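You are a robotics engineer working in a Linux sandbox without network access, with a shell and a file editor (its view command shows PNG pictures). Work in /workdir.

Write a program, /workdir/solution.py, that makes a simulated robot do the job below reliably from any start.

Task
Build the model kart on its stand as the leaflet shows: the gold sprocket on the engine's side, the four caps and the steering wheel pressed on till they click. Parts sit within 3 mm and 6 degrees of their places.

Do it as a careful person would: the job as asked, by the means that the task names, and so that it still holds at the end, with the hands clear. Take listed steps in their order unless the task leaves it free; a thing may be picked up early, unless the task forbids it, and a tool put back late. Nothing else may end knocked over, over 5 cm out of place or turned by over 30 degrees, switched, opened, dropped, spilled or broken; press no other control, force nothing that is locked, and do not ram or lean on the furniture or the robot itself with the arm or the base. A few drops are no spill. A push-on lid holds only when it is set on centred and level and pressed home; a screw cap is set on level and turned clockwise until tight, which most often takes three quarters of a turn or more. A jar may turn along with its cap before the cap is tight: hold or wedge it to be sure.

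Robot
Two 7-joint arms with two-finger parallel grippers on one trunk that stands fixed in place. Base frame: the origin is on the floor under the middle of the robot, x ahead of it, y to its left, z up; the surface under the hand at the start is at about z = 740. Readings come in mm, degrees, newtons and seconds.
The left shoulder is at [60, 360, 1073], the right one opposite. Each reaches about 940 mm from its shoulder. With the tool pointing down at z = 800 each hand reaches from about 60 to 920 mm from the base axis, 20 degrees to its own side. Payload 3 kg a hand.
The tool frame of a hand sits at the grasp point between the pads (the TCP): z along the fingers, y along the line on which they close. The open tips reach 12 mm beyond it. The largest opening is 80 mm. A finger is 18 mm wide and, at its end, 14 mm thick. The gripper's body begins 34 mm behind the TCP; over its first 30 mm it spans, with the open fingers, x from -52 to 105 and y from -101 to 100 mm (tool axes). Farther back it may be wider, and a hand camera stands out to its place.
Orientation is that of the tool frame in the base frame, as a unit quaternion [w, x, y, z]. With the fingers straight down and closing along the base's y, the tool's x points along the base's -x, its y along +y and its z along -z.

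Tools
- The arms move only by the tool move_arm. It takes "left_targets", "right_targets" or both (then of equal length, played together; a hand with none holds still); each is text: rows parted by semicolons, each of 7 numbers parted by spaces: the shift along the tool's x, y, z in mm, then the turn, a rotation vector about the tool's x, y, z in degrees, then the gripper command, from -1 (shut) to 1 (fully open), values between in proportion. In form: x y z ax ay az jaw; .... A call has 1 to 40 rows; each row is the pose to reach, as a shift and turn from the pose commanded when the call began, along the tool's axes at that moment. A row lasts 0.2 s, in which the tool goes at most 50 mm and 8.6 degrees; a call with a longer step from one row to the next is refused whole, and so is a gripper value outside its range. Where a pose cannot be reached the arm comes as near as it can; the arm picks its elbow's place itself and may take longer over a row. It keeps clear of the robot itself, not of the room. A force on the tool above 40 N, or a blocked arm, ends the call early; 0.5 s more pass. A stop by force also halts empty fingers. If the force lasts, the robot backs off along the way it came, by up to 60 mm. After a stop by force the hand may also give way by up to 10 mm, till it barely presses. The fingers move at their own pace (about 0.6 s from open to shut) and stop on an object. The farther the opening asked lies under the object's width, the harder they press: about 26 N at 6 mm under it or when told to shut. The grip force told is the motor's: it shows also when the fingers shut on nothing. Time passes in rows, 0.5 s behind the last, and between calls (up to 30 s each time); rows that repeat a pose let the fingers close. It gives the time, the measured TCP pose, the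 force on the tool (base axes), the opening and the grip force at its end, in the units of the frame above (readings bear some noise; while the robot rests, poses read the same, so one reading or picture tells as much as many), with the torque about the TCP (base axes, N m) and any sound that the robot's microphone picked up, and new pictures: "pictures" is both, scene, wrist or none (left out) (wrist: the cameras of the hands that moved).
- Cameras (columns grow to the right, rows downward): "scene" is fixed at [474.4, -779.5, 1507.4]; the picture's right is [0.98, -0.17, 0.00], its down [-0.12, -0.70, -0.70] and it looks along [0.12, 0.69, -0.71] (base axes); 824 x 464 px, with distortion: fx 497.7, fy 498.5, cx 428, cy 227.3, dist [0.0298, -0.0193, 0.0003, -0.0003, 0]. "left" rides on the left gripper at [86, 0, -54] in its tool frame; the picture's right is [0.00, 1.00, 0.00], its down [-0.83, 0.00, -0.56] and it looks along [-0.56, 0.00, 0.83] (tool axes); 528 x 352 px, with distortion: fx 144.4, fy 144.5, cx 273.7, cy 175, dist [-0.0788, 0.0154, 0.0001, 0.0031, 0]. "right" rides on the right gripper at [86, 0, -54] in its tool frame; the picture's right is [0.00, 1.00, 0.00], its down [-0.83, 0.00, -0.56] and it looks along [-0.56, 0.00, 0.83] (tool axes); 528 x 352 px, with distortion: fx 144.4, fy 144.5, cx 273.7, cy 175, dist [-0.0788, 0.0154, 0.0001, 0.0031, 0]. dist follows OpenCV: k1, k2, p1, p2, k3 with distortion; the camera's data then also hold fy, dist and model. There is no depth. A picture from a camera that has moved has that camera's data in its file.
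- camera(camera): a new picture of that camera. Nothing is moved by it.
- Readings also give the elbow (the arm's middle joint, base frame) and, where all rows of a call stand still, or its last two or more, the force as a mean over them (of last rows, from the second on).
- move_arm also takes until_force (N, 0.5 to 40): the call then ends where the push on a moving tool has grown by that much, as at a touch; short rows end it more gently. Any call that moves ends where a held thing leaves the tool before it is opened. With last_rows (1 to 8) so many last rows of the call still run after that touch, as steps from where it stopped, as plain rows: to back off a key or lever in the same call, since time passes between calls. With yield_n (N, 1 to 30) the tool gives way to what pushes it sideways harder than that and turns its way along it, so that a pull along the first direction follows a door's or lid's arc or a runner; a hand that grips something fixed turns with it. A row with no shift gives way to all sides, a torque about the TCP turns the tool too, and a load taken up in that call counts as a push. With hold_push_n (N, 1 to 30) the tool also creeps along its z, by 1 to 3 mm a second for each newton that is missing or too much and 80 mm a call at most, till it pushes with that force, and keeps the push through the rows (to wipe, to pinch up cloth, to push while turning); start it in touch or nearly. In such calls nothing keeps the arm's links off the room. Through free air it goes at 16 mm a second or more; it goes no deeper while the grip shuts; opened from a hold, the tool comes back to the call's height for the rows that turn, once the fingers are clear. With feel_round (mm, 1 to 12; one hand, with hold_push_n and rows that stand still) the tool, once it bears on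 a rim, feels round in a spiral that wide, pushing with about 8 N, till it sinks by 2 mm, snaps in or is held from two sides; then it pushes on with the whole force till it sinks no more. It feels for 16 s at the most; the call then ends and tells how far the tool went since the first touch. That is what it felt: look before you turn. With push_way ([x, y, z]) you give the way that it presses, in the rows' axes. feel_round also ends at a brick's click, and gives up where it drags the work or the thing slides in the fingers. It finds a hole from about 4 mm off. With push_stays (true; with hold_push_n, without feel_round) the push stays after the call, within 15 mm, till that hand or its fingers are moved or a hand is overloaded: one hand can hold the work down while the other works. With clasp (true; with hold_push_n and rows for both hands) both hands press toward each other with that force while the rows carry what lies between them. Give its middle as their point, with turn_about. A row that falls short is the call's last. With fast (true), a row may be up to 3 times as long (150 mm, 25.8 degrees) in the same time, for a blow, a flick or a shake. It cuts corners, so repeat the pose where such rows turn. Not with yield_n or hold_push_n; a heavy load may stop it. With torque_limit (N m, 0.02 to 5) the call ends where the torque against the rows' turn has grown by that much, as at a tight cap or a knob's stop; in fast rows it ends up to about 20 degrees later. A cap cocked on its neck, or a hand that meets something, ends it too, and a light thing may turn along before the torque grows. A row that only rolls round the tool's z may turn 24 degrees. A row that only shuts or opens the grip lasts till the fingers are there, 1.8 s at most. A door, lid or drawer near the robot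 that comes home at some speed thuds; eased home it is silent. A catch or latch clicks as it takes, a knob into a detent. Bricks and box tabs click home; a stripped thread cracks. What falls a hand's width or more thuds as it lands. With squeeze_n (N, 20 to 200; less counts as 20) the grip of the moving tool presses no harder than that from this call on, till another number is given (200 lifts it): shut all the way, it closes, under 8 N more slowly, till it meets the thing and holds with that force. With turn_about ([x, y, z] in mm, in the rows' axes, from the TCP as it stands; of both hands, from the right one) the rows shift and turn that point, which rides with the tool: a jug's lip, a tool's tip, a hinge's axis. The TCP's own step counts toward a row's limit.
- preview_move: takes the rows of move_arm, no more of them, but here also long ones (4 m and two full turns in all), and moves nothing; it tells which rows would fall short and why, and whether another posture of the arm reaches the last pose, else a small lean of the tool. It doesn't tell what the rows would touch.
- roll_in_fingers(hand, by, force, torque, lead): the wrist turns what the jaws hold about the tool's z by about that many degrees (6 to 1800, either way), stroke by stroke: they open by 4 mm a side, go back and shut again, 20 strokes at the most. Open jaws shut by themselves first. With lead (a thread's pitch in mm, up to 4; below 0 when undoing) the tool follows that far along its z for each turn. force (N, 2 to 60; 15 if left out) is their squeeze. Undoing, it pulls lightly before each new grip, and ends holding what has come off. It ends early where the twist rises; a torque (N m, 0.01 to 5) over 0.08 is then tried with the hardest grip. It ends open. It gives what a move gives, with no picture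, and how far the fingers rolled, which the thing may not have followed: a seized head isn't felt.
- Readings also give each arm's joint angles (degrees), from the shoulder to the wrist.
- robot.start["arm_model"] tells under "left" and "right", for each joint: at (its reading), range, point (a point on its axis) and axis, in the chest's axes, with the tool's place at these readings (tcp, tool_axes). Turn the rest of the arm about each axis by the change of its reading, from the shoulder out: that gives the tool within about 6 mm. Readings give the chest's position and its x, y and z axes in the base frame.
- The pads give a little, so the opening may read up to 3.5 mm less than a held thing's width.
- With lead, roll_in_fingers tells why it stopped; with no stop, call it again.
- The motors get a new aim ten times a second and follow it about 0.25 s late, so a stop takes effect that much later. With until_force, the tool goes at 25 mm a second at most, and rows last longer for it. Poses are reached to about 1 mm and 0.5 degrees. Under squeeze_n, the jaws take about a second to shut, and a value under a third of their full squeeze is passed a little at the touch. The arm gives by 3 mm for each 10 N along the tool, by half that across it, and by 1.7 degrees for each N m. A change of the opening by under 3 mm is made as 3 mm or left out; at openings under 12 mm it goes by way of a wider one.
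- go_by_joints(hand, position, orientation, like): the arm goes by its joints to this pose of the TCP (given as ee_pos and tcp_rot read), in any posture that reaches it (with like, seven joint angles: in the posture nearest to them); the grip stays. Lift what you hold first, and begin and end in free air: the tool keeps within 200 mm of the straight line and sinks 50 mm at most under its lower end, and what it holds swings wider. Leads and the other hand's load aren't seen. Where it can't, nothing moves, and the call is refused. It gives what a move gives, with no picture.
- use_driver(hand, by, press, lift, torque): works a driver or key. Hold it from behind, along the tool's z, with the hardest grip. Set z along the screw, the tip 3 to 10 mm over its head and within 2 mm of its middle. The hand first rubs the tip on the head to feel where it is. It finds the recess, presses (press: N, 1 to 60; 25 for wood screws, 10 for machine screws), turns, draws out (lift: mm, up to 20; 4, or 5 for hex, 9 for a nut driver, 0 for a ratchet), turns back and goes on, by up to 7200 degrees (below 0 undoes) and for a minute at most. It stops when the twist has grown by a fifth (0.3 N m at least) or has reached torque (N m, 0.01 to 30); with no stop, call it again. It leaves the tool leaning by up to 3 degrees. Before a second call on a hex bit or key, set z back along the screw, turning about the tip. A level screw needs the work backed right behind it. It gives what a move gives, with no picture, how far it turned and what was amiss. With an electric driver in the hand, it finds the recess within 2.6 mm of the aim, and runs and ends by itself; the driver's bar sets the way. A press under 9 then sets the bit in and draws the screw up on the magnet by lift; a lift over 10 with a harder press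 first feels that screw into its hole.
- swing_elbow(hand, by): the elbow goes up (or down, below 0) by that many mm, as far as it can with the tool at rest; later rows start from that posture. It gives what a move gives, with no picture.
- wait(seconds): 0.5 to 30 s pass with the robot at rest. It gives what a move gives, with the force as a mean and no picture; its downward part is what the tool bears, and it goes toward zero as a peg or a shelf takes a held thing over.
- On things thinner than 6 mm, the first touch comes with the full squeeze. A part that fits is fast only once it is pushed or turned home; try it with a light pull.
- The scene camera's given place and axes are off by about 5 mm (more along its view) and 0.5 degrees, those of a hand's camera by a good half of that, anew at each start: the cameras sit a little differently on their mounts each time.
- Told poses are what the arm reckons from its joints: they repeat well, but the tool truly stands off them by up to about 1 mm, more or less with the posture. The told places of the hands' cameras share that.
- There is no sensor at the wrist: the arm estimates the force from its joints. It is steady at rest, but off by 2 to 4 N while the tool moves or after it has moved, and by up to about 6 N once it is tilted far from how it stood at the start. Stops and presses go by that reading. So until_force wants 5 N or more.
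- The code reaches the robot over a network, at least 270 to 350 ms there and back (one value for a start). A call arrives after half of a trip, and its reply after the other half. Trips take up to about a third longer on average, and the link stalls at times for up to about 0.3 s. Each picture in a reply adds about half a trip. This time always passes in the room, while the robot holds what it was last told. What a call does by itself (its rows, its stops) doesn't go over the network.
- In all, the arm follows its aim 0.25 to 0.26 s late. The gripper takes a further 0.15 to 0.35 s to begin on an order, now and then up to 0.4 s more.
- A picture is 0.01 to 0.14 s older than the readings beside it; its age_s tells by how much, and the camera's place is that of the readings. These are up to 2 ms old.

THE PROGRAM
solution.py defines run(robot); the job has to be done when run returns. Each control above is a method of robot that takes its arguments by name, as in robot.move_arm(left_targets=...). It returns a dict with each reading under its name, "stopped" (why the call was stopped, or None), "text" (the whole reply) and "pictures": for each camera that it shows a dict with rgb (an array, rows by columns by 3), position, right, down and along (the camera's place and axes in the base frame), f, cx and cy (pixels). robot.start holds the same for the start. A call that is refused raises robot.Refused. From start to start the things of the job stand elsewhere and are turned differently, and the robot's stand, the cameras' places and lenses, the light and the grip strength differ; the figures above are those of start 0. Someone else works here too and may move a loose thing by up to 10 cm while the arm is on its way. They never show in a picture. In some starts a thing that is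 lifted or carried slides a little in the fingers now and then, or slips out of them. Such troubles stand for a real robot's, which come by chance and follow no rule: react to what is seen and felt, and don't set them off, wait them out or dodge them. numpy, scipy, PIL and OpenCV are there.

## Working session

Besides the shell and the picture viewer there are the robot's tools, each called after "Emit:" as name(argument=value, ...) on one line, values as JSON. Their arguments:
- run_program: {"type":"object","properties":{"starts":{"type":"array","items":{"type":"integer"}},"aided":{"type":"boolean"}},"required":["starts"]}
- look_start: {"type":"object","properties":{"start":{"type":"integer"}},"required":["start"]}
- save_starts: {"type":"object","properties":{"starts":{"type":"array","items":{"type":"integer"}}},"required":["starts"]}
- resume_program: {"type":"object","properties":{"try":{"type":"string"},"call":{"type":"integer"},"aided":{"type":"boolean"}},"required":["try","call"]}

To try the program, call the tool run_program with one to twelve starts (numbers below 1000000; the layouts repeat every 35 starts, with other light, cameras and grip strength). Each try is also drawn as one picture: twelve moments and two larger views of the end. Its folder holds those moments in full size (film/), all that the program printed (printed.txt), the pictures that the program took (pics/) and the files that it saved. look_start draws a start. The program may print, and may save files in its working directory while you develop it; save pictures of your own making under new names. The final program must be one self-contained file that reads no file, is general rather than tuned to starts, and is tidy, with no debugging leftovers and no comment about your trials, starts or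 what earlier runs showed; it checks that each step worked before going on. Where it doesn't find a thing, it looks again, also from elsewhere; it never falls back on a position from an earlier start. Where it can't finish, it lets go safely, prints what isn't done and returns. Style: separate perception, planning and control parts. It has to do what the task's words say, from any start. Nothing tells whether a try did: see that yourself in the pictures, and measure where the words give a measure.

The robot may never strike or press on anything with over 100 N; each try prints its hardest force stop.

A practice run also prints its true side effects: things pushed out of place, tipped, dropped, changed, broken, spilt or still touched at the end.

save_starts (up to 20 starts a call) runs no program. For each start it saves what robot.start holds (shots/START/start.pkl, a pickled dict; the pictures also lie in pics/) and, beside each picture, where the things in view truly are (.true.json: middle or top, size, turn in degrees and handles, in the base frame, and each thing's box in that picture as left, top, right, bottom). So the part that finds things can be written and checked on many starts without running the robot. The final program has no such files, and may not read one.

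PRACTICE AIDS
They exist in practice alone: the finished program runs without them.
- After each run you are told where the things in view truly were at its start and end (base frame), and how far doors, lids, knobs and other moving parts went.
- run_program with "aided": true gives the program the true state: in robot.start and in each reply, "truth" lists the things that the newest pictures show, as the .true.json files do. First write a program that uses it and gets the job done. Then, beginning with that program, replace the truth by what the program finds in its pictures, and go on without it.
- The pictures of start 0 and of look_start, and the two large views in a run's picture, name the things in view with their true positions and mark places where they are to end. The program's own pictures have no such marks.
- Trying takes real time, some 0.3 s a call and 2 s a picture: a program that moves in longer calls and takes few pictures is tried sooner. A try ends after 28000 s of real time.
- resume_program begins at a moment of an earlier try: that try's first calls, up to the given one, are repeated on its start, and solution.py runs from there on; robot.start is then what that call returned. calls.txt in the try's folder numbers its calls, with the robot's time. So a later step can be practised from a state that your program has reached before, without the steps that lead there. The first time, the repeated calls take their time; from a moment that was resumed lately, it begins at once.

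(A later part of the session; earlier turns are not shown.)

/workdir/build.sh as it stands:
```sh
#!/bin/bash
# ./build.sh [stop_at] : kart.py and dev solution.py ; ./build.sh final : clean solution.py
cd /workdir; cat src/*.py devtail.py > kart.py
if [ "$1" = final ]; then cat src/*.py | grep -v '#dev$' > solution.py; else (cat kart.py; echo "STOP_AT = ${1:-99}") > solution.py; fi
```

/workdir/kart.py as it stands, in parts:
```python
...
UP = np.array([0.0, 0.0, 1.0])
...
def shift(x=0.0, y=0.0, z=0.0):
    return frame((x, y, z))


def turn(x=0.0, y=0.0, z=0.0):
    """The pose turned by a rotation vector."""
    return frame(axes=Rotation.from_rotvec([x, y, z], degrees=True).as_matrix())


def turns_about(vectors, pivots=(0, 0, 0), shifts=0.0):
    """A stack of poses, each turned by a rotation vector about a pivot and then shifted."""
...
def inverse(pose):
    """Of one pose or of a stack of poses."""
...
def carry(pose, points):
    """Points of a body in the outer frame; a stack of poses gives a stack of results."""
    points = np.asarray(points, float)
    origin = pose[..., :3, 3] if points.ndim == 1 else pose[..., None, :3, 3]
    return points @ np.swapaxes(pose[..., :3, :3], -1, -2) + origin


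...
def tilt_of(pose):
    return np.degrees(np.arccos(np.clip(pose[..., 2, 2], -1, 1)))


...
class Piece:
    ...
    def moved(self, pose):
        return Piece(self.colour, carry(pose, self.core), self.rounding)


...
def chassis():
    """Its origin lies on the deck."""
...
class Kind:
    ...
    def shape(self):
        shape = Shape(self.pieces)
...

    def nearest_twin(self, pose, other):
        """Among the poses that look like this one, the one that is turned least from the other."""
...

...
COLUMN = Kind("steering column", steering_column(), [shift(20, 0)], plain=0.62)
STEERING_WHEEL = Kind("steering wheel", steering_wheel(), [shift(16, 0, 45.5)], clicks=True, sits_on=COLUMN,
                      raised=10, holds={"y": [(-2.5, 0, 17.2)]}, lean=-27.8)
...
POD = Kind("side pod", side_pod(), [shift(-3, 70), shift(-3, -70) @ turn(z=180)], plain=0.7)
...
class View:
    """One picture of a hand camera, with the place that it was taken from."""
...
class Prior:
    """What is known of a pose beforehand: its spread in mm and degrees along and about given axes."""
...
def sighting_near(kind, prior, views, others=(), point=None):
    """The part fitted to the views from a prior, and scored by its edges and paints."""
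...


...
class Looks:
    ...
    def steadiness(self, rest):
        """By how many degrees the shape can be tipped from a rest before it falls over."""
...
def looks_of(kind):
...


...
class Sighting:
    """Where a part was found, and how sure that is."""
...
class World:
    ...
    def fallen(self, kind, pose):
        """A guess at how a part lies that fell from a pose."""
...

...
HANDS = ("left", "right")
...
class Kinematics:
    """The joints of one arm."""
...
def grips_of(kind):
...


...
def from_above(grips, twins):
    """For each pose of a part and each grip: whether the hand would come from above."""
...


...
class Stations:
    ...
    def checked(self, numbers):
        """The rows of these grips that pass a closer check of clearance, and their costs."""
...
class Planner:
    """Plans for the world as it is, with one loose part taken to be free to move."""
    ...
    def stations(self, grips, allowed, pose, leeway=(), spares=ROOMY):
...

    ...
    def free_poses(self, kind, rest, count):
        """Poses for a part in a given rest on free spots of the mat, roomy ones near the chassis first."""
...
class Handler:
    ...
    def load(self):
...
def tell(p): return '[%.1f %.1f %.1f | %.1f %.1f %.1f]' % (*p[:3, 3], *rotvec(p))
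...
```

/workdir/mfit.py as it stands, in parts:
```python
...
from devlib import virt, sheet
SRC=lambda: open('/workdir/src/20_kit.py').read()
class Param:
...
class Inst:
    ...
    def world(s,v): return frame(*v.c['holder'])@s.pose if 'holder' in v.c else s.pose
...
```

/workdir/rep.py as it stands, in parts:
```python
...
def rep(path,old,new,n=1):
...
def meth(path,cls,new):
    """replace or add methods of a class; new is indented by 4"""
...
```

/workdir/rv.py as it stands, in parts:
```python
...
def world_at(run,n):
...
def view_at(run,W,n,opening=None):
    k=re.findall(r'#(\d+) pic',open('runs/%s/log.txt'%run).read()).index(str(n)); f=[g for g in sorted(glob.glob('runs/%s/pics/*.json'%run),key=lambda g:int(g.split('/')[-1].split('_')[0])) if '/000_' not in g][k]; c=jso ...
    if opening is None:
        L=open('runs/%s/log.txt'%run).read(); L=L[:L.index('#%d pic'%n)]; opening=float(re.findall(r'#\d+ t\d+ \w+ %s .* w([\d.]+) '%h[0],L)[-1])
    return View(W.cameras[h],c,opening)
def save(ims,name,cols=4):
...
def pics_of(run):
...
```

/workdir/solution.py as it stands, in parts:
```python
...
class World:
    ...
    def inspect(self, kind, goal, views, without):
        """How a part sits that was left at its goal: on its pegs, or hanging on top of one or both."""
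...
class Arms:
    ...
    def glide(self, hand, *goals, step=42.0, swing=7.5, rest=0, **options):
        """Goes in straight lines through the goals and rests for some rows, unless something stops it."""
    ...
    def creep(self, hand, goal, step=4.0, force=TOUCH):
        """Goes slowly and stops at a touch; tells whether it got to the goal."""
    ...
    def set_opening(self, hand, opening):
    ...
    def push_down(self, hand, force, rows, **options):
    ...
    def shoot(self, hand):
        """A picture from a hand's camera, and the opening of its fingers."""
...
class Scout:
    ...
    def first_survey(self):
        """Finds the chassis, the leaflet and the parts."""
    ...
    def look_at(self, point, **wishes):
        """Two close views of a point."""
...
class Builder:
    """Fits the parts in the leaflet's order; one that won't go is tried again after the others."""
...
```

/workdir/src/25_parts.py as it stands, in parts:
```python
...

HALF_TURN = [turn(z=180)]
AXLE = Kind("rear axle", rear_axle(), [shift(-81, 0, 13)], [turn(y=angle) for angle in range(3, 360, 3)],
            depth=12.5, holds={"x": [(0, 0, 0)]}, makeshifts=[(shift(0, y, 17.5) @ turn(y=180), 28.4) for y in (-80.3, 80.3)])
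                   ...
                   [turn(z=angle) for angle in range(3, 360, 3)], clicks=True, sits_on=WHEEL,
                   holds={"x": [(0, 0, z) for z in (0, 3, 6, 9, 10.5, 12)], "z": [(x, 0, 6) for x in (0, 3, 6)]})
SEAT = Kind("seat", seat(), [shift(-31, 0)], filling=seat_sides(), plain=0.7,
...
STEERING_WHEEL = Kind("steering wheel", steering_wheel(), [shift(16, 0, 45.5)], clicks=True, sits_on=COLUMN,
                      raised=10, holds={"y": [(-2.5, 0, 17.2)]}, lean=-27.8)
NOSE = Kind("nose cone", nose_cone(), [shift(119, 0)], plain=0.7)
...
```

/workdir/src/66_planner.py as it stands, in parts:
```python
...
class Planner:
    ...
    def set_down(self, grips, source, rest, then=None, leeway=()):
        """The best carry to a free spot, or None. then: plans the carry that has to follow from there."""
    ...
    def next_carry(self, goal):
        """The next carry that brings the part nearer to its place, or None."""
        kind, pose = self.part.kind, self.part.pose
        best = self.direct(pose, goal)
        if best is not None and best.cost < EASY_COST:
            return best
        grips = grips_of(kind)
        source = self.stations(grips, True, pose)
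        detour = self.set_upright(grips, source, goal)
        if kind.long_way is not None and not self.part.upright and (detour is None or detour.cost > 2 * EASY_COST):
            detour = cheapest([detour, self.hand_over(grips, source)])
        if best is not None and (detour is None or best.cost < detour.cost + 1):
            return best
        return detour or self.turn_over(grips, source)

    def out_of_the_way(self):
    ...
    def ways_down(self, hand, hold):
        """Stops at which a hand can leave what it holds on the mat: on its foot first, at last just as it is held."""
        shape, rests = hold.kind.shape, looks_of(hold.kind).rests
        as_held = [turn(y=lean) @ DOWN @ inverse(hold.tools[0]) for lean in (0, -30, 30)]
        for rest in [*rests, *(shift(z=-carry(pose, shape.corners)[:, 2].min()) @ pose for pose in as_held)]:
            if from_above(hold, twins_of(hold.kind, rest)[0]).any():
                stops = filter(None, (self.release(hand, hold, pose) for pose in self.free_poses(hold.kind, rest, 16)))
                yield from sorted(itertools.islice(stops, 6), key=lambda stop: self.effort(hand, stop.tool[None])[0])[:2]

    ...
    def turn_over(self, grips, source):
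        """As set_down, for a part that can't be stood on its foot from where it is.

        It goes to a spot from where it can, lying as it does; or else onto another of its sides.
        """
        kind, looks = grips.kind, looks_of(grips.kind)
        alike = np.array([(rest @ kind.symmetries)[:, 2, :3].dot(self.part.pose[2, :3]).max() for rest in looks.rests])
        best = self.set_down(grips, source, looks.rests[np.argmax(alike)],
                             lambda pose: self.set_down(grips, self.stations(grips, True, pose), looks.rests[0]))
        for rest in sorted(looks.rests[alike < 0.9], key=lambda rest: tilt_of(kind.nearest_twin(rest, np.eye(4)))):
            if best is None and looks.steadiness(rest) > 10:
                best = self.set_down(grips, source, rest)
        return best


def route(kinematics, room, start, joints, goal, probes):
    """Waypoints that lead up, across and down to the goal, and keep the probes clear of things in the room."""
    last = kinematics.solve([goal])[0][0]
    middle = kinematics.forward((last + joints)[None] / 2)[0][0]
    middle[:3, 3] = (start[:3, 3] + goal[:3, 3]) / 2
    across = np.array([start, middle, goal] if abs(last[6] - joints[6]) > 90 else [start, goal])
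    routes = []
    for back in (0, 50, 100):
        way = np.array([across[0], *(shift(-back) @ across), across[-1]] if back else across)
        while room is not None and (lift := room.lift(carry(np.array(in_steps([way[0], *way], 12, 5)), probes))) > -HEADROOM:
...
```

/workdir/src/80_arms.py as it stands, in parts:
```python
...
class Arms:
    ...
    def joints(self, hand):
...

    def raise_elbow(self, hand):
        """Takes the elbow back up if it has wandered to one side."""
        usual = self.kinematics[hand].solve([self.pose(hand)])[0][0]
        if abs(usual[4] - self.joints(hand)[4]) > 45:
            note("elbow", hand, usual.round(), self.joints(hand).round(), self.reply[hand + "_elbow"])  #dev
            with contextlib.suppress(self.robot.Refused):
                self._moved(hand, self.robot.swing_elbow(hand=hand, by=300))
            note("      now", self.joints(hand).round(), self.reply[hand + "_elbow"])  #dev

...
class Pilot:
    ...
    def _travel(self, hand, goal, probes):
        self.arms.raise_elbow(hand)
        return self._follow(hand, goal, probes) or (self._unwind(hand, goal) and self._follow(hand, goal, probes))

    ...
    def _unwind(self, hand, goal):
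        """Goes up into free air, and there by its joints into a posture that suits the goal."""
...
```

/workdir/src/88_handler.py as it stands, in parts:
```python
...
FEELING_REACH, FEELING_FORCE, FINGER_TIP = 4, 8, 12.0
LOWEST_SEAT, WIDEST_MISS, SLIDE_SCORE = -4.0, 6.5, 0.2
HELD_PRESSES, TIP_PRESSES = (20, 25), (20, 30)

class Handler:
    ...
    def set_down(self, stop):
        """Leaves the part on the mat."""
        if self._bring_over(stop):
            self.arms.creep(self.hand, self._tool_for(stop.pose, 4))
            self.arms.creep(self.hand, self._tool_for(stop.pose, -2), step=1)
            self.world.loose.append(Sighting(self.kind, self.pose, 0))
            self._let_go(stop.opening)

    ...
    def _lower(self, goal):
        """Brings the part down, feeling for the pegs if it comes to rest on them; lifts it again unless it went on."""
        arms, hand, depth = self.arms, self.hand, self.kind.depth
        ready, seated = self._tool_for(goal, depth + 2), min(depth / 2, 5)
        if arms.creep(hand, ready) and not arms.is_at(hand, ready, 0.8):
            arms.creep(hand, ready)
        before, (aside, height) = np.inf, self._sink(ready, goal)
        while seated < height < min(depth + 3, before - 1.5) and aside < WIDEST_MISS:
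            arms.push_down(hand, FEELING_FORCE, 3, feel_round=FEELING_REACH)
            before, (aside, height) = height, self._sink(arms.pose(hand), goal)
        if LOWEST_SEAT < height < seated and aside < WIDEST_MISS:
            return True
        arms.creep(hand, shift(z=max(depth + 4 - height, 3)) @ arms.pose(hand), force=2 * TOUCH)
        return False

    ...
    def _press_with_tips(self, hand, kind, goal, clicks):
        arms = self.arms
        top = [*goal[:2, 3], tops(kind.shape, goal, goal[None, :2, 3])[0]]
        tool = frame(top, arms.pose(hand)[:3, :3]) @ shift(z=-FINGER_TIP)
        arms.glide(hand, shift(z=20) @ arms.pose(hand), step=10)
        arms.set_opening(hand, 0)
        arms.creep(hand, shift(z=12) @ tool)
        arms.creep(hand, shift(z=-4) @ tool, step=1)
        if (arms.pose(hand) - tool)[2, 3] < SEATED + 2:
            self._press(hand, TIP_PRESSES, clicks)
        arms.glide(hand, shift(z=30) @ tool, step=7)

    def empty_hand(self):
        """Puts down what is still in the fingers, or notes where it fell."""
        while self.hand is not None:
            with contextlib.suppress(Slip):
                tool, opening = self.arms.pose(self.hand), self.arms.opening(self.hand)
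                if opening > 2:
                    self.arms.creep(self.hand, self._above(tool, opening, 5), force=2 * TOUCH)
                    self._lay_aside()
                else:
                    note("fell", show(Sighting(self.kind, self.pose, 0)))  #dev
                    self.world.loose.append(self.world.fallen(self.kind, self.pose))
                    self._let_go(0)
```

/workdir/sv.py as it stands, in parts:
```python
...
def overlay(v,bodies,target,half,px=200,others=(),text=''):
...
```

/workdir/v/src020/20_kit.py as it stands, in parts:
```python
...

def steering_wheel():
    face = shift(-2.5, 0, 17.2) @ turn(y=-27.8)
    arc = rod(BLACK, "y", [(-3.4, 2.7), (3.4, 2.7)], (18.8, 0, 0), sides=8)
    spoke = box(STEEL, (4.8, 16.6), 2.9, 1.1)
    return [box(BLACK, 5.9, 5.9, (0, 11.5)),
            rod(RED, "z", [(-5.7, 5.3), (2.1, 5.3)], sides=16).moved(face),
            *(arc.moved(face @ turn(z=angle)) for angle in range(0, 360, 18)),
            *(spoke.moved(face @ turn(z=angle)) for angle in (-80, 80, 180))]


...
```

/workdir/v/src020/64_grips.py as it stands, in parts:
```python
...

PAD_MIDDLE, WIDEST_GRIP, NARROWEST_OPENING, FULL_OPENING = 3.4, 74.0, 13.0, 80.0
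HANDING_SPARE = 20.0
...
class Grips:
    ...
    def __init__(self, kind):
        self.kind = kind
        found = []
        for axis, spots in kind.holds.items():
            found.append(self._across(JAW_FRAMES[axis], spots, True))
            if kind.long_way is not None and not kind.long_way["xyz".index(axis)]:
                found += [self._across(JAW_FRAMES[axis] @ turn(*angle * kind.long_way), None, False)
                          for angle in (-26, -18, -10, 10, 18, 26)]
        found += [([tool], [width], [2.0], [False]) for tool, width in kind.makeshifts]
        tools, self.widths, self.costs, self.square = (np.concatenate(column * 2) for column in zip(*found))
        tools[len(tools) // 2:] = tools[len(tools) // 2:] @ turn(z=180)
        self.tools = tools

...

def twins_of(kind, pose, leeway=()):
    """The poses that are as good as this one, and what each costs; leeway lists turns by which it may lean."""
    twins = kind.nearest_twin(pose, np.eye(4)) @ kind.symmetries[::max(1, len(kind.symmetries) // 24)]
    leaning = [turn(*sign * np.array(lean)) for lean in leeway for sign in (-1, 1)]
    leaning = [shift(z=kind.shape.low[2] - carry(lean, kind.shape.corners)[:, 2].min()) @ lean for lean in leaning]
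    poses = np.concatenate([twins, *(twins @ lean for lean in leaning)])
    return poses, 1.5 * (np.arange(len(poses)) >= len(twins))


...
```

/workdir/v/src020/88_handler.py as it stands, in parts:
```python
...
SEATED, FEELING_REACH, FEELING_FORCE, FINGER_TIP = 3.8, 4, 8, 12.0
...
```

```bash
cd /workdir; export OMP_NUM_THREADS=1 OPENBLAS_NUM_THREADS=1; cat rep.py; python - <<'EOF'
from rep import *
rep('src/64_grips.py','PAD_MIDDLE, WIDEST_GRIP, NARROWEST_OPENING, FULL_OPENING = 3.4, 74.0, 13.0, 80.0','WIDEST_GRIP, NARROWEST_OPENING, FULL_OPENING = 74.0, 13.0, 80.0')
rep('src/25_parts.py','''HALF_TURN = [turn(z=180)]
''','''def all_round(frames, spots, width):
    """Grips from all sides that close along the y axis of each frame, with the pads' middle at each spot."""
    return [(laid @ shift(*spot) @ turn(y=lean) @ shift(z=-PAD_MIDDLE), width)
            for laid in frames for spot in spots for lean in range(0, 360, 10)]


PAD_MIDDLE, HALF_TURN = 3.4, [turn(z=180)]
''')
rep('src/25_parts.py','''"z": [(x, 0, 6) for x in (0, 3, 6)]})''','''"z": [(x, 0, 6) for x in (0, 3, 6)]},
                   makeshifts=all_round([np.eye(4)], [(x, 0, z) for x in (3.5, 6.5) for z in (0, 5, 10)] + [(0, 0, -3)], 15.0))''')
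rep('src/25_parts.py','''holds={"y": [(-2.5, 0, 17.2)]}, lean=-27.8)''','''holds={"y": [(-2.5, 0, 17.2)]}, lean=-27.8,
                      makeshifts=all_round([STEERING_FACE @ turn(z=angle) for angle in range(15, 180, 15)], [(0, 0, 0)], 42.6)
                      + all_round([np.eye(4), turn(z=90)], [(0, 0, z) for z in (-3, 0, 3)], 11.8))''')
rep('src/20_kit.py','''def steering_wheel():
    face = shift(-2.5, 0, 17.2) @ turn(y=-27.8)
''','''STEERING_FACE = shift(-2.5, 0, 17.2) @ turn(y=-27.8)


def steering_wheel():
''')
rep('src/20_kit.py','''sides=16).moved(face),
            *(arc.moved(face @ turn(z=angle)) for angle in range(0, 360, 18)),
            *(spoke.moved(face @ turn''','''sides=16).moved(STEERING_FACE),
            *(arc.moved(STEERING_FACE @ turn(z=angle)) for angle in range(0, 360, 18)),
            *(spoke.moved(STEERING_FACE @ turn''')
rep('src/66_planner.py','''        return detour or self.turn_over(grips, source)
''','''        return detour or self.turn_over(grips, source) or self.tumble(grips, source)
''')
rep('src/66_planner.py','''                best = self.set_down(grips, source, rest)
        return best

''','''                best = self.set_down(grips, source, rest)
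        return best

    def tumble(self, grips, source):
        """As set_down, when nothing else helps: the part is let go just over the mat, as upright as can be."""
        upright = looks_of(grips.kind).rests[0]
        ways = turns_about(np.outer(range(0, 180, 45), UP))[:, :3, 0]
        for lean, drop in itertools.product(np.arange(0, tilt_of(self.part.pose) - 40, 20), (8, 16, 24)):
            if best := self.set_down(grips, source, shift(z=drop) @ upright, leeway=lean * ways):
                return best
        return None

''')
EOF
./build.sh; (python rests.py "rear axle" "steering wheel" kingpin seat > v/r1.txt 2>&1 &  python rests.py silencer panel pod > v/r2.txt 2>&1; wait); cat v/r1.txt v/r2.txt
```

```text
"""rep(path, old, new): exact unique replace"""
def rep(path,old,new,n=1):
    p='/workdir/src/'+path if '/' not in path else path; s=open(p).read(); assert s.count(old)>=1,('missing',old); assert n==0 or s.count(old)==n,('count',s.count(old),old); open(p,'w').write(s.replace(old,new))
import ast
def meth(path,cls,new):
    """replace or add methods of a class; new is indented by 4"""
    import textwrap
    p='/workdir/src/'+path; src=textwrap.dedent(new).strip('\n'); NL=src.split('\n')
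    for f in ast.parse(src).body:
        s=open(p).read(); L=s.split('\n'); C=[c for c in ast.parse(s).body if getattr(c,'name','')==cls][0]
        st=min([f.lineno]+[d.lineno for d in f.decorator_list]); t=[('    '+l if l else l) for l in NL[st-1:f.end_lineno]]
        o=[g for g in C.body if getattr(g,'name',0)==f.name]
        if o: o=o[0]; L[min([o.lineno]+[d.lineno for d in o.decorator_list])-1:o.end_lineno]=t
        else: L[C.end_lineno:C.end_lineno]=['']+t
        open(p,'w').write('\n'.join(L))
def drop(path,name,cls=None):
    p='/workdir/src/'+path; s=open(p).read(); L=s.split('\n'); B=ast.parse(s).body
    if cls: B=[c for c in B if getattr(c,'name','')==cls][0].body
    o=[g for g in B if getattr(g,'name',0)==name][0]; del L[min([o.lineno]+[d.lineno for d in o.decorator_list])-(2 if cls else 3):o.end_lineno]; open(p,'w').write('\n'.join(L))
def fn(path,new):
    from setfn import setfn; setfn('/workdir/src/'+path,new.strip('\n'))
rear axle 2 74s [0.0,1.0,0.0] s10: NONE | [0.0,-1.0,0.0] s10: NONE
kingpin cap 3 33s [0.0,0.0,-1.0] s39: r9>t90 r7>t0 r2
seat 7 46s 
steering wheel 5 58s [0.5,0.0,-0.9] s75: NONE
silencer 3 34s 
number panel 5 52s 
side pod 4 31s [0.0,-0.8,0.6] s22: NONE
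```

```bash
cd /workdir; export OMP_NUM_THREADS=1 OPENBLAS_NUM_THREADS=1; cat > t.py <<'EOF'
from rv import *
W=world_at('021_start47',60); K={h:Kinematics(W.d['start'],h) for h in HANDS}
for k,j in ((POD,None),(STEERING_WHEEL,1)):
  L=looks_of(k); p=[p for p in W.loose if p.kind is k][0]; g=grips_of(k)
  print([(np.round(r[2,:3],2).tolist(), round(L.steadiness(r))) for r in L.rests])
  if j is None: j=np.argmax(L.rests[:,2,:3]@[0,-.8,.6])
  for fp in Planner(W,K,p).free_poses(k,L.rests[j],3):
    p.pose=fp; P=Planner(W,K,p); s=P.stations(g,True,fp); r,c=s.checked(np.arange(len(g.tools)))
    print(k.name,fp[:2,3].round(),'above',from_above(g,fp[None]).sum(),'stations',len(s.grips),'checked',len(r))
    if len(r): print('  tool z in part',np.unique((g.tools[s.grips[r],:3,2]*5).round()/5,axis=0).tolist()[:20])
EOF
python t.py
```

```text
[([0.0, 0.0, 1.0], 32), ([0.0, 0.04, -1.0], 34), ([0.0, 1.0, 0.0], 9), ([0.0, -0.77, 0.63], 22), ([0.0, -1.0, 0.0], 5), ([1.0, 0.0, 0.0], 1), ([-1.0, 0.0, 0.0], 1)]
side pod [ 471. -222.] above 3400 stations 101 checked 22
  tool z in part [[0.0, 0.8, -0.4], [0.4, 0.8, -0.2]]
side pod [ 449. -222.] above 3400 stations 332 checked 130
  tool z in part [[-0.4, 0.8, -0.2], [0.0, 0.8, -0.4], [0.0, 1.0, -0.4], [0.0, 1.0, -0.2], [0.4, 0.8, -0.2], [0.4, 1.0, -0.2]]
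side pod [ 495. -272.] above 3400 stations 96 checked 34
  tool z in part [[-0.4, 0.8, -0.2], [0.0, 0.8, -0.4], [0.0, 1.0, -0.4], [0.0, 1.0, -0.2]]
[([0.0, 0.0, 1.0], 15), ([0.47, 0.0, -0.88], 75), ([-0.92, 0.0, 0.39], 21), ([0.0, -0.66, 0.75], 9), ([0.0, 0.66, 0.75], 9), ([-0.51, -0.72, 0.47], 2), ([-0.51, 0.72, 0.47], 3)]
steering wheel [475.  89.] above 404 stations 50 checked 34
  tool z in part [[-1.0, 0.0, 0.4], [-0.8, 0.0, 0.6], [-0.6, 0.0, 0.8], [-0.4, 0.0, 1.0], [-0.2, 0.0, 1.0], [0.0, 0.0, 1.0], [0.2, 0.0, 1.0]]
steering wheel [478.  91.] above 404 stations 45 checked 33
  tool z in part [[-1.0, 0.0, 0.2], [-1.0, 0.0, 0.4], [-0.8, 0.0, 0.6], [-0.6, 0.0, 0.8], [-0.4, 0.0, 1.0], [-0.2, 0.0, 1.0]]
steering wheel [471.  91.] above 404 stations 60 checked 38
  tool z in part [[-1.0, 0.0, 0.2], [-1.0, 0.0, 0.4], [-0.8, 0.0, 0.6], [-0.6, 0.0, 0.8], [-0.4, 0.0, 1.0], [-0.2, 0.0, 1.0], [0.0, 0.0, 1.0], [0.2, 0.0, 1.0], [0.4, 0.0, 1.0]]
```

```bash
cd /workdir; export OMP_NUM_THREADS=1 OPENBLAS_NUM_THREADS=1; python - <<'EOF'
from rep import *
rep('src/64_grips.py','(-26, -18, -10, 10, 18, 26)','(-36, -26, -18, -10, 10, 18, 26, 36, 45)')
meth('66_planner.py','Planner','''
    def tumble(self, grips, source):
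        """As set_down, when nothing else helps: the part is let go just over the mat, as upright as can be."""
        kind = grips.kind
        leans = np.arange(0, tilt_of(kind.nearest_twin(self.part.pose, np.eye(4))) - 25, 15)
        for lean, drop, way in itertools.product(leans, (8, 20), range(0, 360, 45)):
            pose = turn(x=lean) @ turn(z=way)
            if (lean or not way) and (from_above(grips, twins_of(kind, pose)[0]) & np.isfinite(source.rough)).any():
                if best := self.set_down(grips, source, on_level(kind.shape, pose, drop)):
                    return best
        return None
''')
rep('src/66_planner.py','*(shift(z=-carry(pose, shape.corners)[:, 2].min()) @ pose for pose in as_held)]','*(on_level(shape, pose) for pose in as_held)]')
rep('src/64_grips.py','''    leaning = [turn(*sign * np.array(lean)) for lean in leeway for sign in (-1, 1)]
    leaning = [shift(z=kind.shape.low[2] - carry(lean, kind.shape.corners)[:, 2].min()) @ lean for lean in leaning]
''','''    leaning = [on_level(kind.shape, turn(*sign * np.array(lean)), kind.shape.low[2]) for lean in leeway for sign in (-1, 1)]
''')
rep('src/64_grips.py','''def twins_of(''','''def on_level(shape, pose, level=0.0):
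    """The pose, moved up or down till the shape's lowest point is at a level."""
    return shift(z=level - carry(pose, shape.corners)[:, 2].min()) @ pose


def twins_of(''')
rep('src/88_handler.py','self.world.loose.append(Sighting(self.kind, self.pose, 0))','self.world.loose.append(self.world.fallen(self.kind, self.pose))')
EOF
./build.sh; (SEED=1 python rests.py "steering wheel" kingpin seat "axle cap" > v/r1.txt 2>&1 &  SEED=1 python rests.py silencer panel pod bumper > v/r2.txt 2>&1; wait); cat v/r1.txt v/r2.txt
```

```text
axle cap 4 41s [0.0,0.0,-1.0] s39: r5>t90 l6>t0 r1
kingpin cap 3 41s [0.0,0.0,-1.0] s39: r5>t90 r7>t0 r2
seat 7 35s 
steering wheel 5 66s [0.5,0.0,-0.9] s75: r4>t152 l6>t0 l3
silencer 3 21s 
number panel 5 54s 
rear bumper 3 13s 
side pod 4 16s 
```

```bash
cd /workdir; export OMP_NUM_THREADS=1 OPENBLAS_NUM_THREADS=1; python - <<'EOF'
from rep import *
rep('src/88_handler.py','< SEATED + 2:','< HIGHEST_SEAT + 1:')
rep('src/88_handler.py','LOWEST_SEAT, WIDEST_MISS, SLIDE_SCORE = -4.0, 6.5, 0.2','LOWEST_SEAT, HIGHEST_SEAT, WIDEST_MISS, SLIDE_SCORE = -4.0, 5.0, 6.5, 0.2')
rep('src/88_handler.py','min(depth / 2, 5)','min(depth / 2, HIGHEST_SEAT)')
rep('src/88_handler.py','= (20, 25), (20, 30)','= (20, 25, 30), (20, 30)')
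rep('src/80_arms.py','''        self.arms.raise_elbow(hand)
        return self._follow''','''        if self.arms.is_mirrored(hand):
            self._unwind(hand, goal)
        self.arms.raise_elbow(hand)
        return self._follow''')
rep('src/80_arms.py','''    def raise_elbow(self, hand):''','''    def is_mirrored(self, hand):
        """Whether the shoulder has turned round, which leaves its first joint little room."""
        return abs(self.joints(hand)[2]) > 100

    def raise_elbow(self, hand):''')
EOF
./build.sh; ls runs/021_start45/*.pkl | tail -20 | tr '\n' ' '; sed -n 470,472p runs/021_start45/calls.txt | cut -c1-150; grep -n "^466\|^ *466" runs/021_start45/calls.txt | cut -c1-150
for r in 021_start36 021_start41 021_start46 021_start47 021_start53 021_start57; do awk '/^=====/{k=$2$3} k=="steeringwheel"&&/TOUCH|hold_push/{match($0,/-> \[[^]]*\]/); printf "%s ", substr($0,RSTART+3,RLENGTH-3)} END{print ""}' runs/$r/log.txt; done; cat src/68_sights.py | sed -n '/^def parking/,/^def /p'
```

```text
runs/021_start45/state120.pkl runs/021_start45/state142.pkl runs/021_start45/state167.pkl runs/021_start45/state189.pkl runs/021_start45/state210.pkl runs/021_start45/state284.pkl runs/021_start45/state351.pkl runs/021_start45/state379.pkl runs/021_start45/state404.pkl runs/021_start45/state425.pkl runs/021_start45/state448.pkl runs/021_start45/state50.pkl runs/021_start45/state77.pkl runs/021_start45/state98.pkl 470 949.4 s move_arm
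471 952.0 s move_arm
472 953.7 s move_arm
466:466 939.4 s move_arm
[645.4, 71.5, 834.6] [646.0, 72.3, 833.2] [645.6, 71.5, 833.3] 
[646.2, -29.6, 837.3] [646.8, -29.7, 835.9] [647.1, -30.0, 836.3] [647.1, -29.7, 834.5] [646.4, -30.9, 834.7] 
[595.9, 72.0, 836.8] [596.4, 71.8, 835.4] [596.1, 72.6, 835.5] [596.8, 73.7, 833.8] [595.6, 72.4, 834.1] 
[595.8, -128.1, 833.4] [596.3, -127.4, 832.0] [595.8, -127.9, 832.2] 
[646.2, -28.6, 834.2] [646.7, -27.1, 832.7] [646.0, -28.3, 832.9] 
[646.3, 70.1, 837.1] [647.0, 71.6, 835.3] [645.6, 70.4, 835.3] 
def parking(hand):
    return shift(430, 500 * SIDE[hand], 1050) @ DOWN


def in_free_air(kinematics, tool):
```

```bash
cd /workdir; echo /workdir/runs/021_start43/state94.pkl > resume.txt; cat >> solution.py <<'EOF'
def _exp(b):
    b.scout.first_survey(); a = b.arms; h = 'left'; a.asked[h] = 0
    a.creep(h, shift(z=8) @ a.pose(h), step=1, force=7)
    a.robot.wait(seconds=1)
    a.creep(h, shift(z=8) @ a.pose(h), step=1, force=5)
    a.robot.wait(seconds=1)
    a.push_down(h, 20, 12); a.push_down(h, 30, 12); a.push_down(h, 4, 5)
    a.creep(h, shift(z=8) @ a.pose(h), step=1, force=7)
    a.robot.wait(seconds=1)
    a.push_down(h, 4, 5)
    a.set_opening(h, 40); a.glide(h, shift(z=40) @ a.pose(h), step=7); a.shoot(h)
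    print(open('log.txt').read())
Builder.build = _exp
EOF
```

```text
(no output)
```

Emit:
resume_program(try="021_start43", call=116, aided=true)

```text
start 43: the program ran to its end; ended at 267 s after 14 calls; force stops 0; side effects: none; picture: runs/022_start43/film.png
truly, at the start (base frame, mm): kart rear axle middle [793.0, 85.0, 770.0], turned -90.0 degrees; kart front wheel middle [850.0, -335.0, 769.0], turned -90.0 degrees; side pod middle [567.0, 131.0, 753.0], turned -98.0 degrees; kart front wheel middle [874.0, -262.0, 768.0], turned -122.0 degrees; side pod middle [605.0, -208.0, 761.0], turned -90.0 degrees; kart seat middle [861.0, 177.0, 779.0], turned -90.0 degrees; kart engine middle [771.0, 149.0, 772.0], turned 86.0 degrees; kart radiator middle [655.0, 331.0, 747.0], turned -100.0 degrees; kart silencer middle [690.0, 203.0, 766.0], turned 141.0 degrees; steering column middle [817.0, -410.0, 776.0], turned 60.0 degrees; kart fuel tank middle [869.0, -399.0, 766.0], turned 171.0 degrees; number panel middle [733.0, -419.0, 777.0], turned -29.0 degrees; nose cone middle [722.0, -555.0, 759.0], turned 29.0 degrees; kart rear bumper middle [768.0, 297.0, 764.0], turned 73.0 degrees; axle cap middle [563.0, -174.0, 747.0], turned -93.0 degrees; kingpin cap middle [808.0, -268.0, 756.0], turned -49.0 degrees
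truly, at the end (base frame, mm): kart rear axle middle [745.0, -35.0, 781.0], turned -90.0 degrees; kart front wheel middle [850.0, -335.0, 769.0], turned -90.0 degrees; side pod middle [567.0, 131.0, 753.0], turned -98.0 degrees; kart front wheel middle [874.0, -262.0, 768.0], turned -122.0 degrees; side pod middle [606.0, -208.0, 761.0], turned -90.0 degrees; kart seat middle [861.0, 177.0, 779.0], turned -90.0 degrees; kart engine middle [772.0, 149.0, 772.0], turned 86.0 degrees; kart radiator middle [655.0, 331.0, 747.0], turned -100.0 degrees; kart silencer middle [690.0, 203.0, 766.0], turned 141.0 degrees; steering column middle [817.0, -410.0, 776.0], turned 60.0 degrees; kart fuel tank middle [869.0, -399.0, 766.0], turned 171.0 degrees; number panel middle [733.0, -419.0, 777.0], turned -29.0 degrees; nose cone middle [722.0, -555.0, 759.0], turned 29.0 degrees; kart rear bumper middle [768.0, 297.0, 764.0], turned 73.0 degrees; axle cap middle [792.0, -35.0, 792.0], turned -90.0 degrees; kingpin cap middle [808.0, -268.0, 756.0], turned -49.0 degrees
   #95 t241 move l 9r {'until_force': 7} -> [694.0, -35.5, 809.8] F[1.3, -2.2, -1.0] w29.7  
   #96 t243 wait r 1r {'seconds': 1} -> [430.6, -497.5, 1051.7] F[-0.5, -1.2, 0.3] w40.6  
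   #97 t245 move l 9r {'until_force': 5} -> [694.4, -35.3, 818.2] F[0.5, -1.0, -0.4] w29.7  
   #98 t247 wait r 1r {'seconds': 1} -> [430.6, -497.5, 1051.7] F[-0.5, -1.2, 0.3] w40.6  
   #99 t250 move l 12r {'hold_push_n': 20} -> [694.7, -35.7, 802.5] F[-6.3, 4.0, 19.7] w29.7  
   #100 t254 move l 12r {'hold_push_n': 30} -> [695.6, -36.2, 798.6] F[-8.5, 6.0, 28.7] w29.7  {'heard': 'snap'}
   #101 t255 move l 5r {'hold_push_n': 4} -> [695.5, -36.0, 798.7] F[2.0, -1.3, 3.9] w29.7  
   #102 t258 move l 9r {'until_force': 7} -> [694.8, -35.2, 800.6] F[0.5, -1.7, -2.2] w29.7 row 8 (left hand): TOUCH; the commanded pose now lies on the row's lin 
   #103 t260 wait r 1r {'seconds': 1} -> [430.8, -497.8, 1051.6] F[-0.8, -0.5, 0.6] w40.6  
   #104 t261 move l 5r {'hold_push_n': 4} -> [695.6, -35.6, 798.8] F[-0.8, -1.8, 4.3] w29.7  
   #105 t263 move l 1r  -> [695.5, -35.6, 798.7] F[-0.6, -2.9, 0.0] w39.5  
   #106 t265 move l 6r  -> [695.2, -34.7, 834.8] F[2.0, -1.2, -1.5] w39.5  
   #107 pic l
      settle [0.3 -0.5 -0.9 | 0.0 0.1 0.0] 0.032

Not fitted: axle cap, front wheel, front wheel, kingpin cap, kingpin cap, seat, radiator, engine, fuel tank, silencer, steering column, steering wheel, nose cone, number panel, rear bumper, side pod, side pod
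```

```bash
cd /workdir; echo /workdir/runs/021_start45/state448.pkl > resume.txt; ./build.sh; cat >> solution.py <<'EOF'
def _exp(b):
    b.scout.first_survey(); a = b.arms; h = 'right'; a.asked[h] = 0
    a.shoot(h)
    a.push_down(h, 30, 12); a.push_down(h, 4, 5)
    a.creep(h, shift(z=6) @ a.pose(h), step=1, force=7)
    a.shoot(h)
    a.creep(h, shift(z=-9) @ a.pose(h), step=1, force=7)
    a.push_down(h, 4, 5)
    a.set_opening(h, 54); a.glide(h, shift(z=25) @ a.pose(h), step=7); a.shoot(h)
    goal = b.world.chassis @ STEERING_WHEEL.places[0]
    b.world.inspect(STEERING_WHEEL, goal, b.scout.look_at(carry(goal, STEERING_WHEEL.shape.centre)), None)
    print(open('log.txt').read())
Builder.build = _exp
Builder.withdraw = lambda s: None
EOF
```

```text
(no output)
```

Emit:
resume_program(try="021_start45", call=470)

```text
start 45: the program ran to its end; ended at 977 s after 15 calls; force stops 0; side effects: none; picture: runs/023_start45/film.png
truly, at the start (base frame, mm): kart rear axle middle [666.0, 215.0, 770.0], turned 0.0 degrees; kart front wheel middle [632.0, -209.0, 768.0], turned 90.0 degrees; side pod middle [406.0, 118.0, 761.0], turned -90.0 degrees; kart front wheel middle [563.0, -185.0, 769.0], turned -90.0 degrees; side pod middle [405.0, -58.0, 761.0], turned -90.0 degrees; kart seat middle [753.0, 333.0, 769.0], turned 28.0 degrees; kart engine middle [542.0, 324.0, 772.0], turned 72.0 degrees; kart radiator middle [763.0, 418.0, 747.0], turned -12.0 degrees; kart silencer middle [390.0, 423.0, 766.0], turned 107.0 degrees; steering column middle [585.0, -265.0, 776.0], turned -90.0 degrees; kart fuel tank middle [653.0, -148.0, 766.0], turned -66.0 degrees; number panel middle [483.0, -296.0, 777.0], turned 44.0 degrees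; nose cone middle [631.0, -414.0, 757.0], turned -33.0 degrees; kart rear bumper middle [588.0, 444.0, 764.0], turned 86.0 degrees; axle cap middle [397.0, 322.0, 756.0], turned 53.0 degrees; kingpin cap middle [531.0, -277.0, 756.0], turned 129.0 degrees
truly, at the end (base frame, mm): kart rear axle middle [546.0, 114.0, 781.0], turned -90.0 degrees; kart front wheel middle [484.0, -47.0, 779.0], turned 90.0 degrees; side pod middle [406.0, 118.0, 761.0], turned -90.0 degrees; kart front wheel middle [607.0, -47.0, 779.0], turned -90.0 degrees; side pod middle [406.0, -58.0, 761.0], turned -90.0 degrees; kart seat middle [546.0, 69.0, 797.0], turned -90.0 degrees; kart engine middle [506.0, 68.0, 790.0], turned -91.0 degrees; kart radiator middle [587.0, 68.0, 793.0], turned -90.0 degrees; kart silencer middle [546.0, 143.0, 784.0], turned 91.0 degrees; steering column middle [546.0, 13.0, 794.0], turned -93.0 degrees; kart fuel tank middle [546.0, -20.0, 784.0], turned -90.0 degrees; number panel middle [483.0, -296.0, 777.0], turned 44.0 degrees; nose cone middle [632.0, -414.0, 757.0], turned -34.0 degrees; kart rear bumper middle [588.0, 444.0, 764.0], turned 86.0 degrees; axle cap middle [500.0, 114.0, 792.0], turned 90.0 degrees; kingpin cap middle [498.0, -47.0, 793.0], turned 128.0 degrees
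   #449 pic r
      settle [0.3 -0.3 -0.1 | 0.1 0.0 0.0] 0.044
   #450 t953 move r 12r {'hold_push_n': 30} -> [549.3, 24.4, 834.7] F[-7.5, -2.2, 28.8] w41.4  
   #451 t955 move r 5r {'hold_push_n': 4} -> [547.7, 22.5, 835.5] F[-2.2, 1.7, 4.5] w41.4  
   #452 t957 move r 7r {'until_force': 7} -> [548.3, 21.4, 839.7] F[-0.5, -1.4, -1.0] w41.4  
   #453 pic r
      settle [0.0 -0.1 -0.0 | 0.1 -0.0 -0.0] 0.032
   #454 t960 move r 10r {'until_force': 7} -> [548.2, 22.2, 837.2] F[-1.1, 1.3, 1.6] w41.4 row 7 (right hand): TOUCH; the commanded pose now lies on the row's li 
   #455 t962 move r 5r {'hold_push_n': 4} -> [548.3, 22.2, 837.0] F[-1.9, 2.1, 4.0] w41.4  
   #456 t964 move r 1r  -> [548.0, 22.1, 837.1] F[0.9, 1.5, -0.2] w53.6  
   #457 t965 move r 4r  -> [548.9, 21.1, 860.0] F[1.3, -1.0, -2.2] w53.6  
   #458 pic r
      settle [-0.1 0.0 -0.0 | 0.1 0.0 0.0] 0.025
   #459 t970 move r 15r  -> [430.1, -499.0, 1049.8] F[-0.2, 0.5, -0.4] w53.6  
   #460 t974 move l 13r  -> [605.2, 52.5, 895.7] F[-1.8, 0.1, -1.2] w79.8  
   #461 pic l
      settle [0.3 0.2 0.2 | -0.1 -0.1 0.0] 0.045
   #462 t976 move l 4r  -> [546.5, -50.1, 896.3] F[0.0, 0.5, -1.8] w79.8  
   #463 pic l
      settle [-0.3 0.4 -0.1 | -0.1 -0.1 -0.0] 0.019
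inspect steering wheel 2 [-0.6 1.1 3.4 | 0.2 -1.5 -5.4] 0.97 False at 547.1 20.6 829.6 yaw -95 tilt 1

Not fitted: steering wheel, nose cone, number panel, rear bumper, side pod, side pod
```

```bash
cd /workdir; export OMP_NUM_THREADS=1 OPENBLAS_NUM_THREADS=1; ls runs/023_start45/pics | tail -12 | tr '\n' ' '; cat > t.py <<'EOF'
from rv import *
W=world_at('021_start45',460); ims=[]
fs=sorted(glob.glob('runs/023_start45/pics/*.json'),key=lambda g:int(g.split('/')[-1].split('_')[0]))[-5:]
goal=W.chassis@STEERING_WHEEL.places[0]
for f in fs[1:]:
    c=json.load(open(f)); c['rgb']=cv2.imread(f[:-4]+'png')[...,::-1].copy(); h=f.split('_')[-1][:-5]; v=View(W.cameras[h],c,60)
    ims.append(overlay(v,[(COLUMN.shape,W.chassis@COLUMN.places[0])],goal[:3,3],35,330))
    ims.append(overlay(v,[],goal[:3,3],35,330))
save(ims[::2]+ims[1::2],'a.png',4)
EOF
python t.py
```

```text
521_right.json 521_right.png 525_right.json 525_right.png 530_right.json 530_right.png 533_left.json 533_left.png 535_left.json 535_left.png 
```

View /workdir/v/a.png

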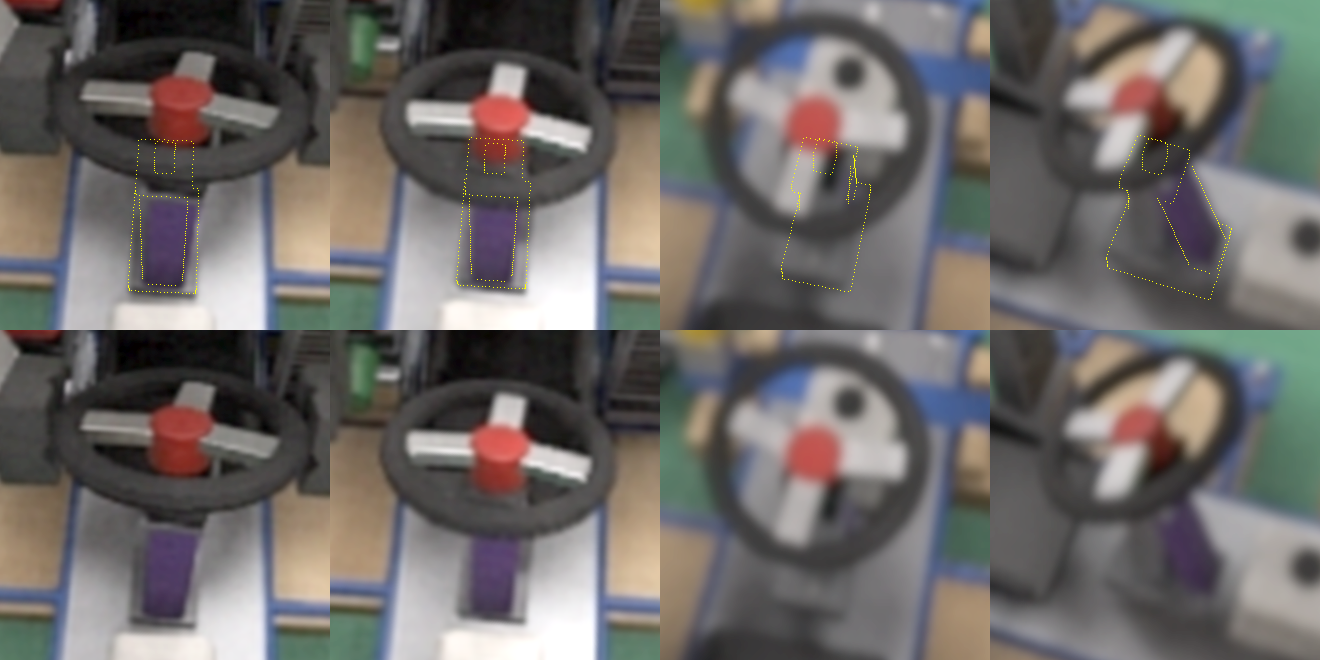

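```bash
cd /workdir; export OMP_NUM_THREADS=1 OPENBLAS_NUM_THREADS=1; cat > t.py <<'EOF'
from rv import *
ims=[]
for run in ('021_start45','021_start41','021_start46','021_start47','021_start36','021_start57'):
    P,L=pics_of(run); S=L[L.index('===== steering wheel'):]; S=S[:S.index('\naim ')]; n=int(re.findall(r'#(\d+) pic',S)[-1]); W=world_at(run,n); v=view_at(run,W,n)
    x,y,z,yaw=map(float,re.findall(r'in hand .* at ([-\d.]+) ([-\d.]+) ([-\d.]+) yaw ([-\d]+)',S)[-1]); k=STEERING_WHEEL
    p=shift(x,y,z)@turn(z=yaw)@shift(*-k.shape.centre); ax=(p@STEERING_FACE)[:3,:3]
    f=max((sighting_near(k,Prior(p@STEERING_FACE@turn(z=a)@inverse(STEERING_FACE),(0.7,0.7,0.7,3,3,8),ax),[v],point=STEERING_FACE[:3,3]) for a in (-10,0,10)),key=lambda f:f.score)
    c=W.chassis@COLUMN.places[0]; g=sighting_near(COLUMN,Prior(c,(0.7,0.7,0.5,2,2,3)),[v],[(k.shape,f.pose)],np.zeros(3))
    print(run,n,tell(inverse(p@STEERING_FACE)@f.pose@STEERING_FACE),round(f.score,2),'column',tell(inverse(c)@g.pose),tell(inverse(g.pose@inverse(COLUMN.places[0])@k.places[0])@f.pose))
    ims.append(overlay(v,[(k.shape,p),(COLUMN.shape,c)],p[:3,3],36,400))
save(ims,'a.png',3)
EOF
python t.py
```

```text
021_start45 463 [0.0 -0.0 0.0 | 0.2 0.0 -12.1] 1.03 column [-0.1 0.5 0.0 | -0.4 -0.7 0.8] [1.0 0.4 11.2 | 6.0 0.6 -11.3]
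021_start41 395 [0.0 0.1 -0.1 | 0.8 0.3 8.3] 0.76 column [0.1 -0.1 0.1 | -0.0 0.1 -0.2] [-0.2 -0.3 11.3 | -3.3 -0.0 8.0]
021_start46 422 [0.2 -0.1 0.0 | 0.7 1.0 8.3] 0.74 column [-0.1 -0.2 0.1 | 0.4 -0.2 -0.4] [-0.2 -0.1 10.6 | -3.7 1.1 8.1]
021_start47 360 [0.1 -0.0 0.1 | -0.5 -0.2 1.1] 1.01 column [0.2 0.3 0.0 | -0.4 0.6 1.0] [-0.4 -0.7 12.6 | -0.6 -0.7 -0.1]
021_start36 357 [0.1 0.1 -0.1 | 1.0 0.4 -4.4] 0.96 column [0.1 0.1 0.0 | -0.8 -0.5 0.6] [0.1 -0.4 12.3 | 3.5 0.8 -4.0]
021_start57 459 [0.1 0.0 -0.1 | 0.5 -0.8 11.0] 0.66 column [-0.0 0.3 0.1 | -0.3 0.3 -0.1] [-0.3 -1.5 10.9 | -4.4 -1.3 10.3]
```

View /workdir/v/a.png

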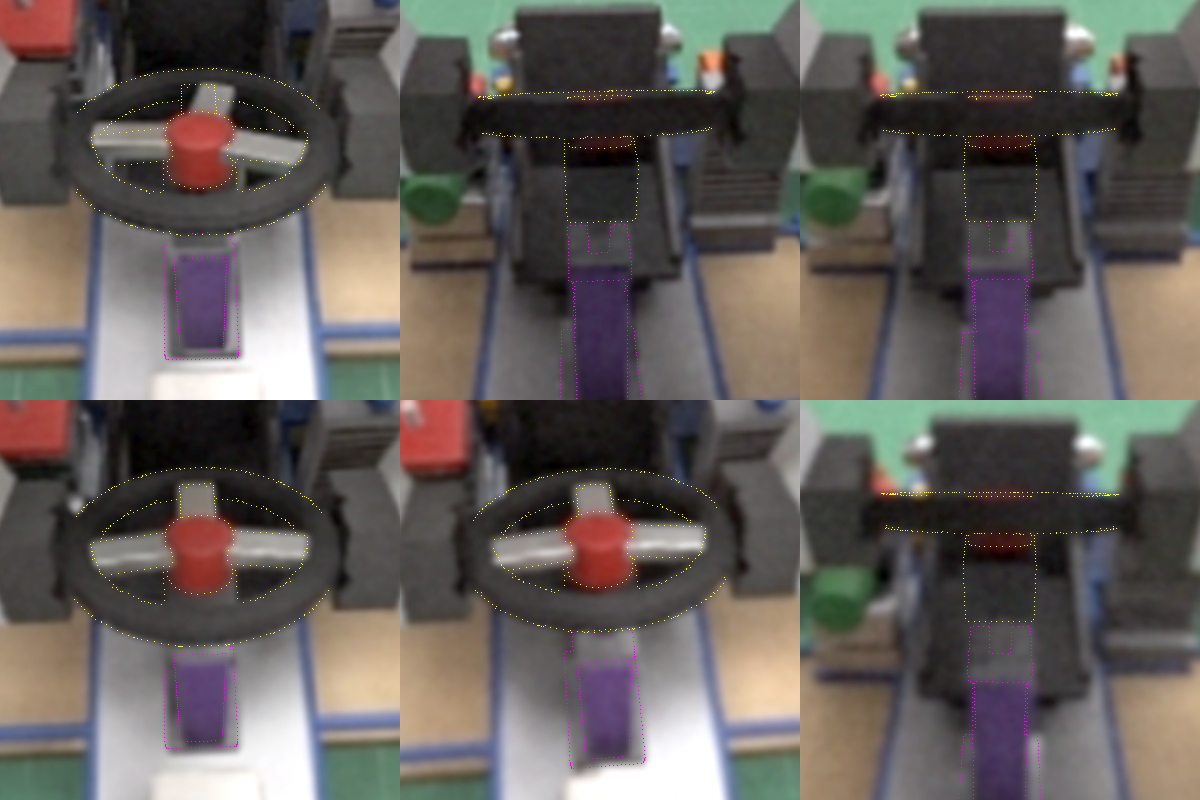

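```bash
cd /workdir; for d in runs/0{19,20,21}*; do awk -v d=${d#runs/} '/^=====/{k=$2$3} k=="steeringwheel"&&/^plan/{n=split($0,a,"|"); printf "\n%s %s", d, a[n]} k=="steeringwheel"&&/^grip/{g=1} k=="steeringwheel"&&g&&/ move /{match($0,/ w[0-9.]*/); w=substr($0,RSTART+2,RLENGTH-2); if(w!=lw&&w+0<45) printf " %s", w; lw=w} /checkpoint/{g=0;lw=""}' $d/log.txt; done; echo; grep -n "def rod" -A14 src/10_geometry.py src/20_kit.py | head -30
```

```text
019_start35  -174.7 -0.0 -43.2]') 42.5 42.1 41.7
019_start37  -180.0 -0.0 3.5]') 42.5
019_start38  -174.7 -0.0 -43.2]') 42.2
019_start42  -180.0 -0.0 3.5]') 42.2
020_start39  -174.7 -0.0 -43.2]') 42.5
020_start40  -174.7 -0.0 -43.2]') 42.5
020_start44  -174.7 -0.0 -43.2]') 42.5
020_start45  -174.7 -0.0 -43.2]') 42.2
020_start50  -174.7 -0.0 -43.2]') 42.1
020_start53  -174.7 -0.0 -43.2]') 42.5
020_start56  -174.7 -0.0 -43.2]') 42.1
020_start57  -180.0 -0.0 3.5]') 42.2 0.0
020_start57 plan steering wheel None
020_start69  -180.0 -0.0 3.5]') 42.3
021_start36  -174.7 -0.0 -43.2]') 42.4
021_start41  -180.0 -0.0 3.5]') 42.2
021_start44  -174.7 -0.0 -43.2]') 42.5 0.0
021_start44 plan steering wheel None 40.7
021_start44 plan steering wheel None 32.0 31.9 42.8
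021_start44 plan steering wheel None
021_start44 plan steering wheel None 32.0 43.0
021_start44 plan steering wheel None
021_start45  -174.7 -0.0 -43.2]') 42.2 41.4 0.0
021_start46  -180.0 -0.0 3.5]') 42.4 42.5
021_start47  -174.7 -0.0 -43.2]') 42.4
021_start53  -174.7 -0.0 -43.2]') 42.5
021_start57  -180.0 -0.0 3.5]') 42.2
src/10_geometry.py:122:def rod(colour, axis, profile, at=(0, 0, 0), sides=24):
src/10_geometry.py-123-    """A solid turned about an axis; the profile lists (place along the axis, radius)."""
src/10_geometry.py-124-    angles = (np.arange(sides) + 0.5) * 2 * np.pi / sides
src/10_geometry.py-125-    rings = np.vstack([np.c_[np.full(sides, place), radius * np.cos(angles), radius * np.sin(angles)]
src/10_geometry.py-126-                       for place, radius in profile])
src/10_geometry.py-127-    return Piece(colour, np.roll(rings, "xyz".index(axis), axis=1) + at)
src/10_geometry.py-128-
src/10_geometry.py-129-
src/10_geometry.py-130-def prism(colour, axis, extent, outline, rounding=0.0):
src/10_geometry.py-131-    """An outline in the other two axes, drawn out along an axis."""
src/10_geometry.py-132-    low, high = span(extent)
src/10_geometry.py-133-    layers = [np.insert(np.array(outline, float), "xyz".index(axis), place, axis=1)
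src/10_geometry.py-134-              for place in (low + rounding, high - rounding)]
src/10_geometry.py-135-    return Piece(colour, np.vstack(layers), rounding)
src/10_geometry.py-136-
```

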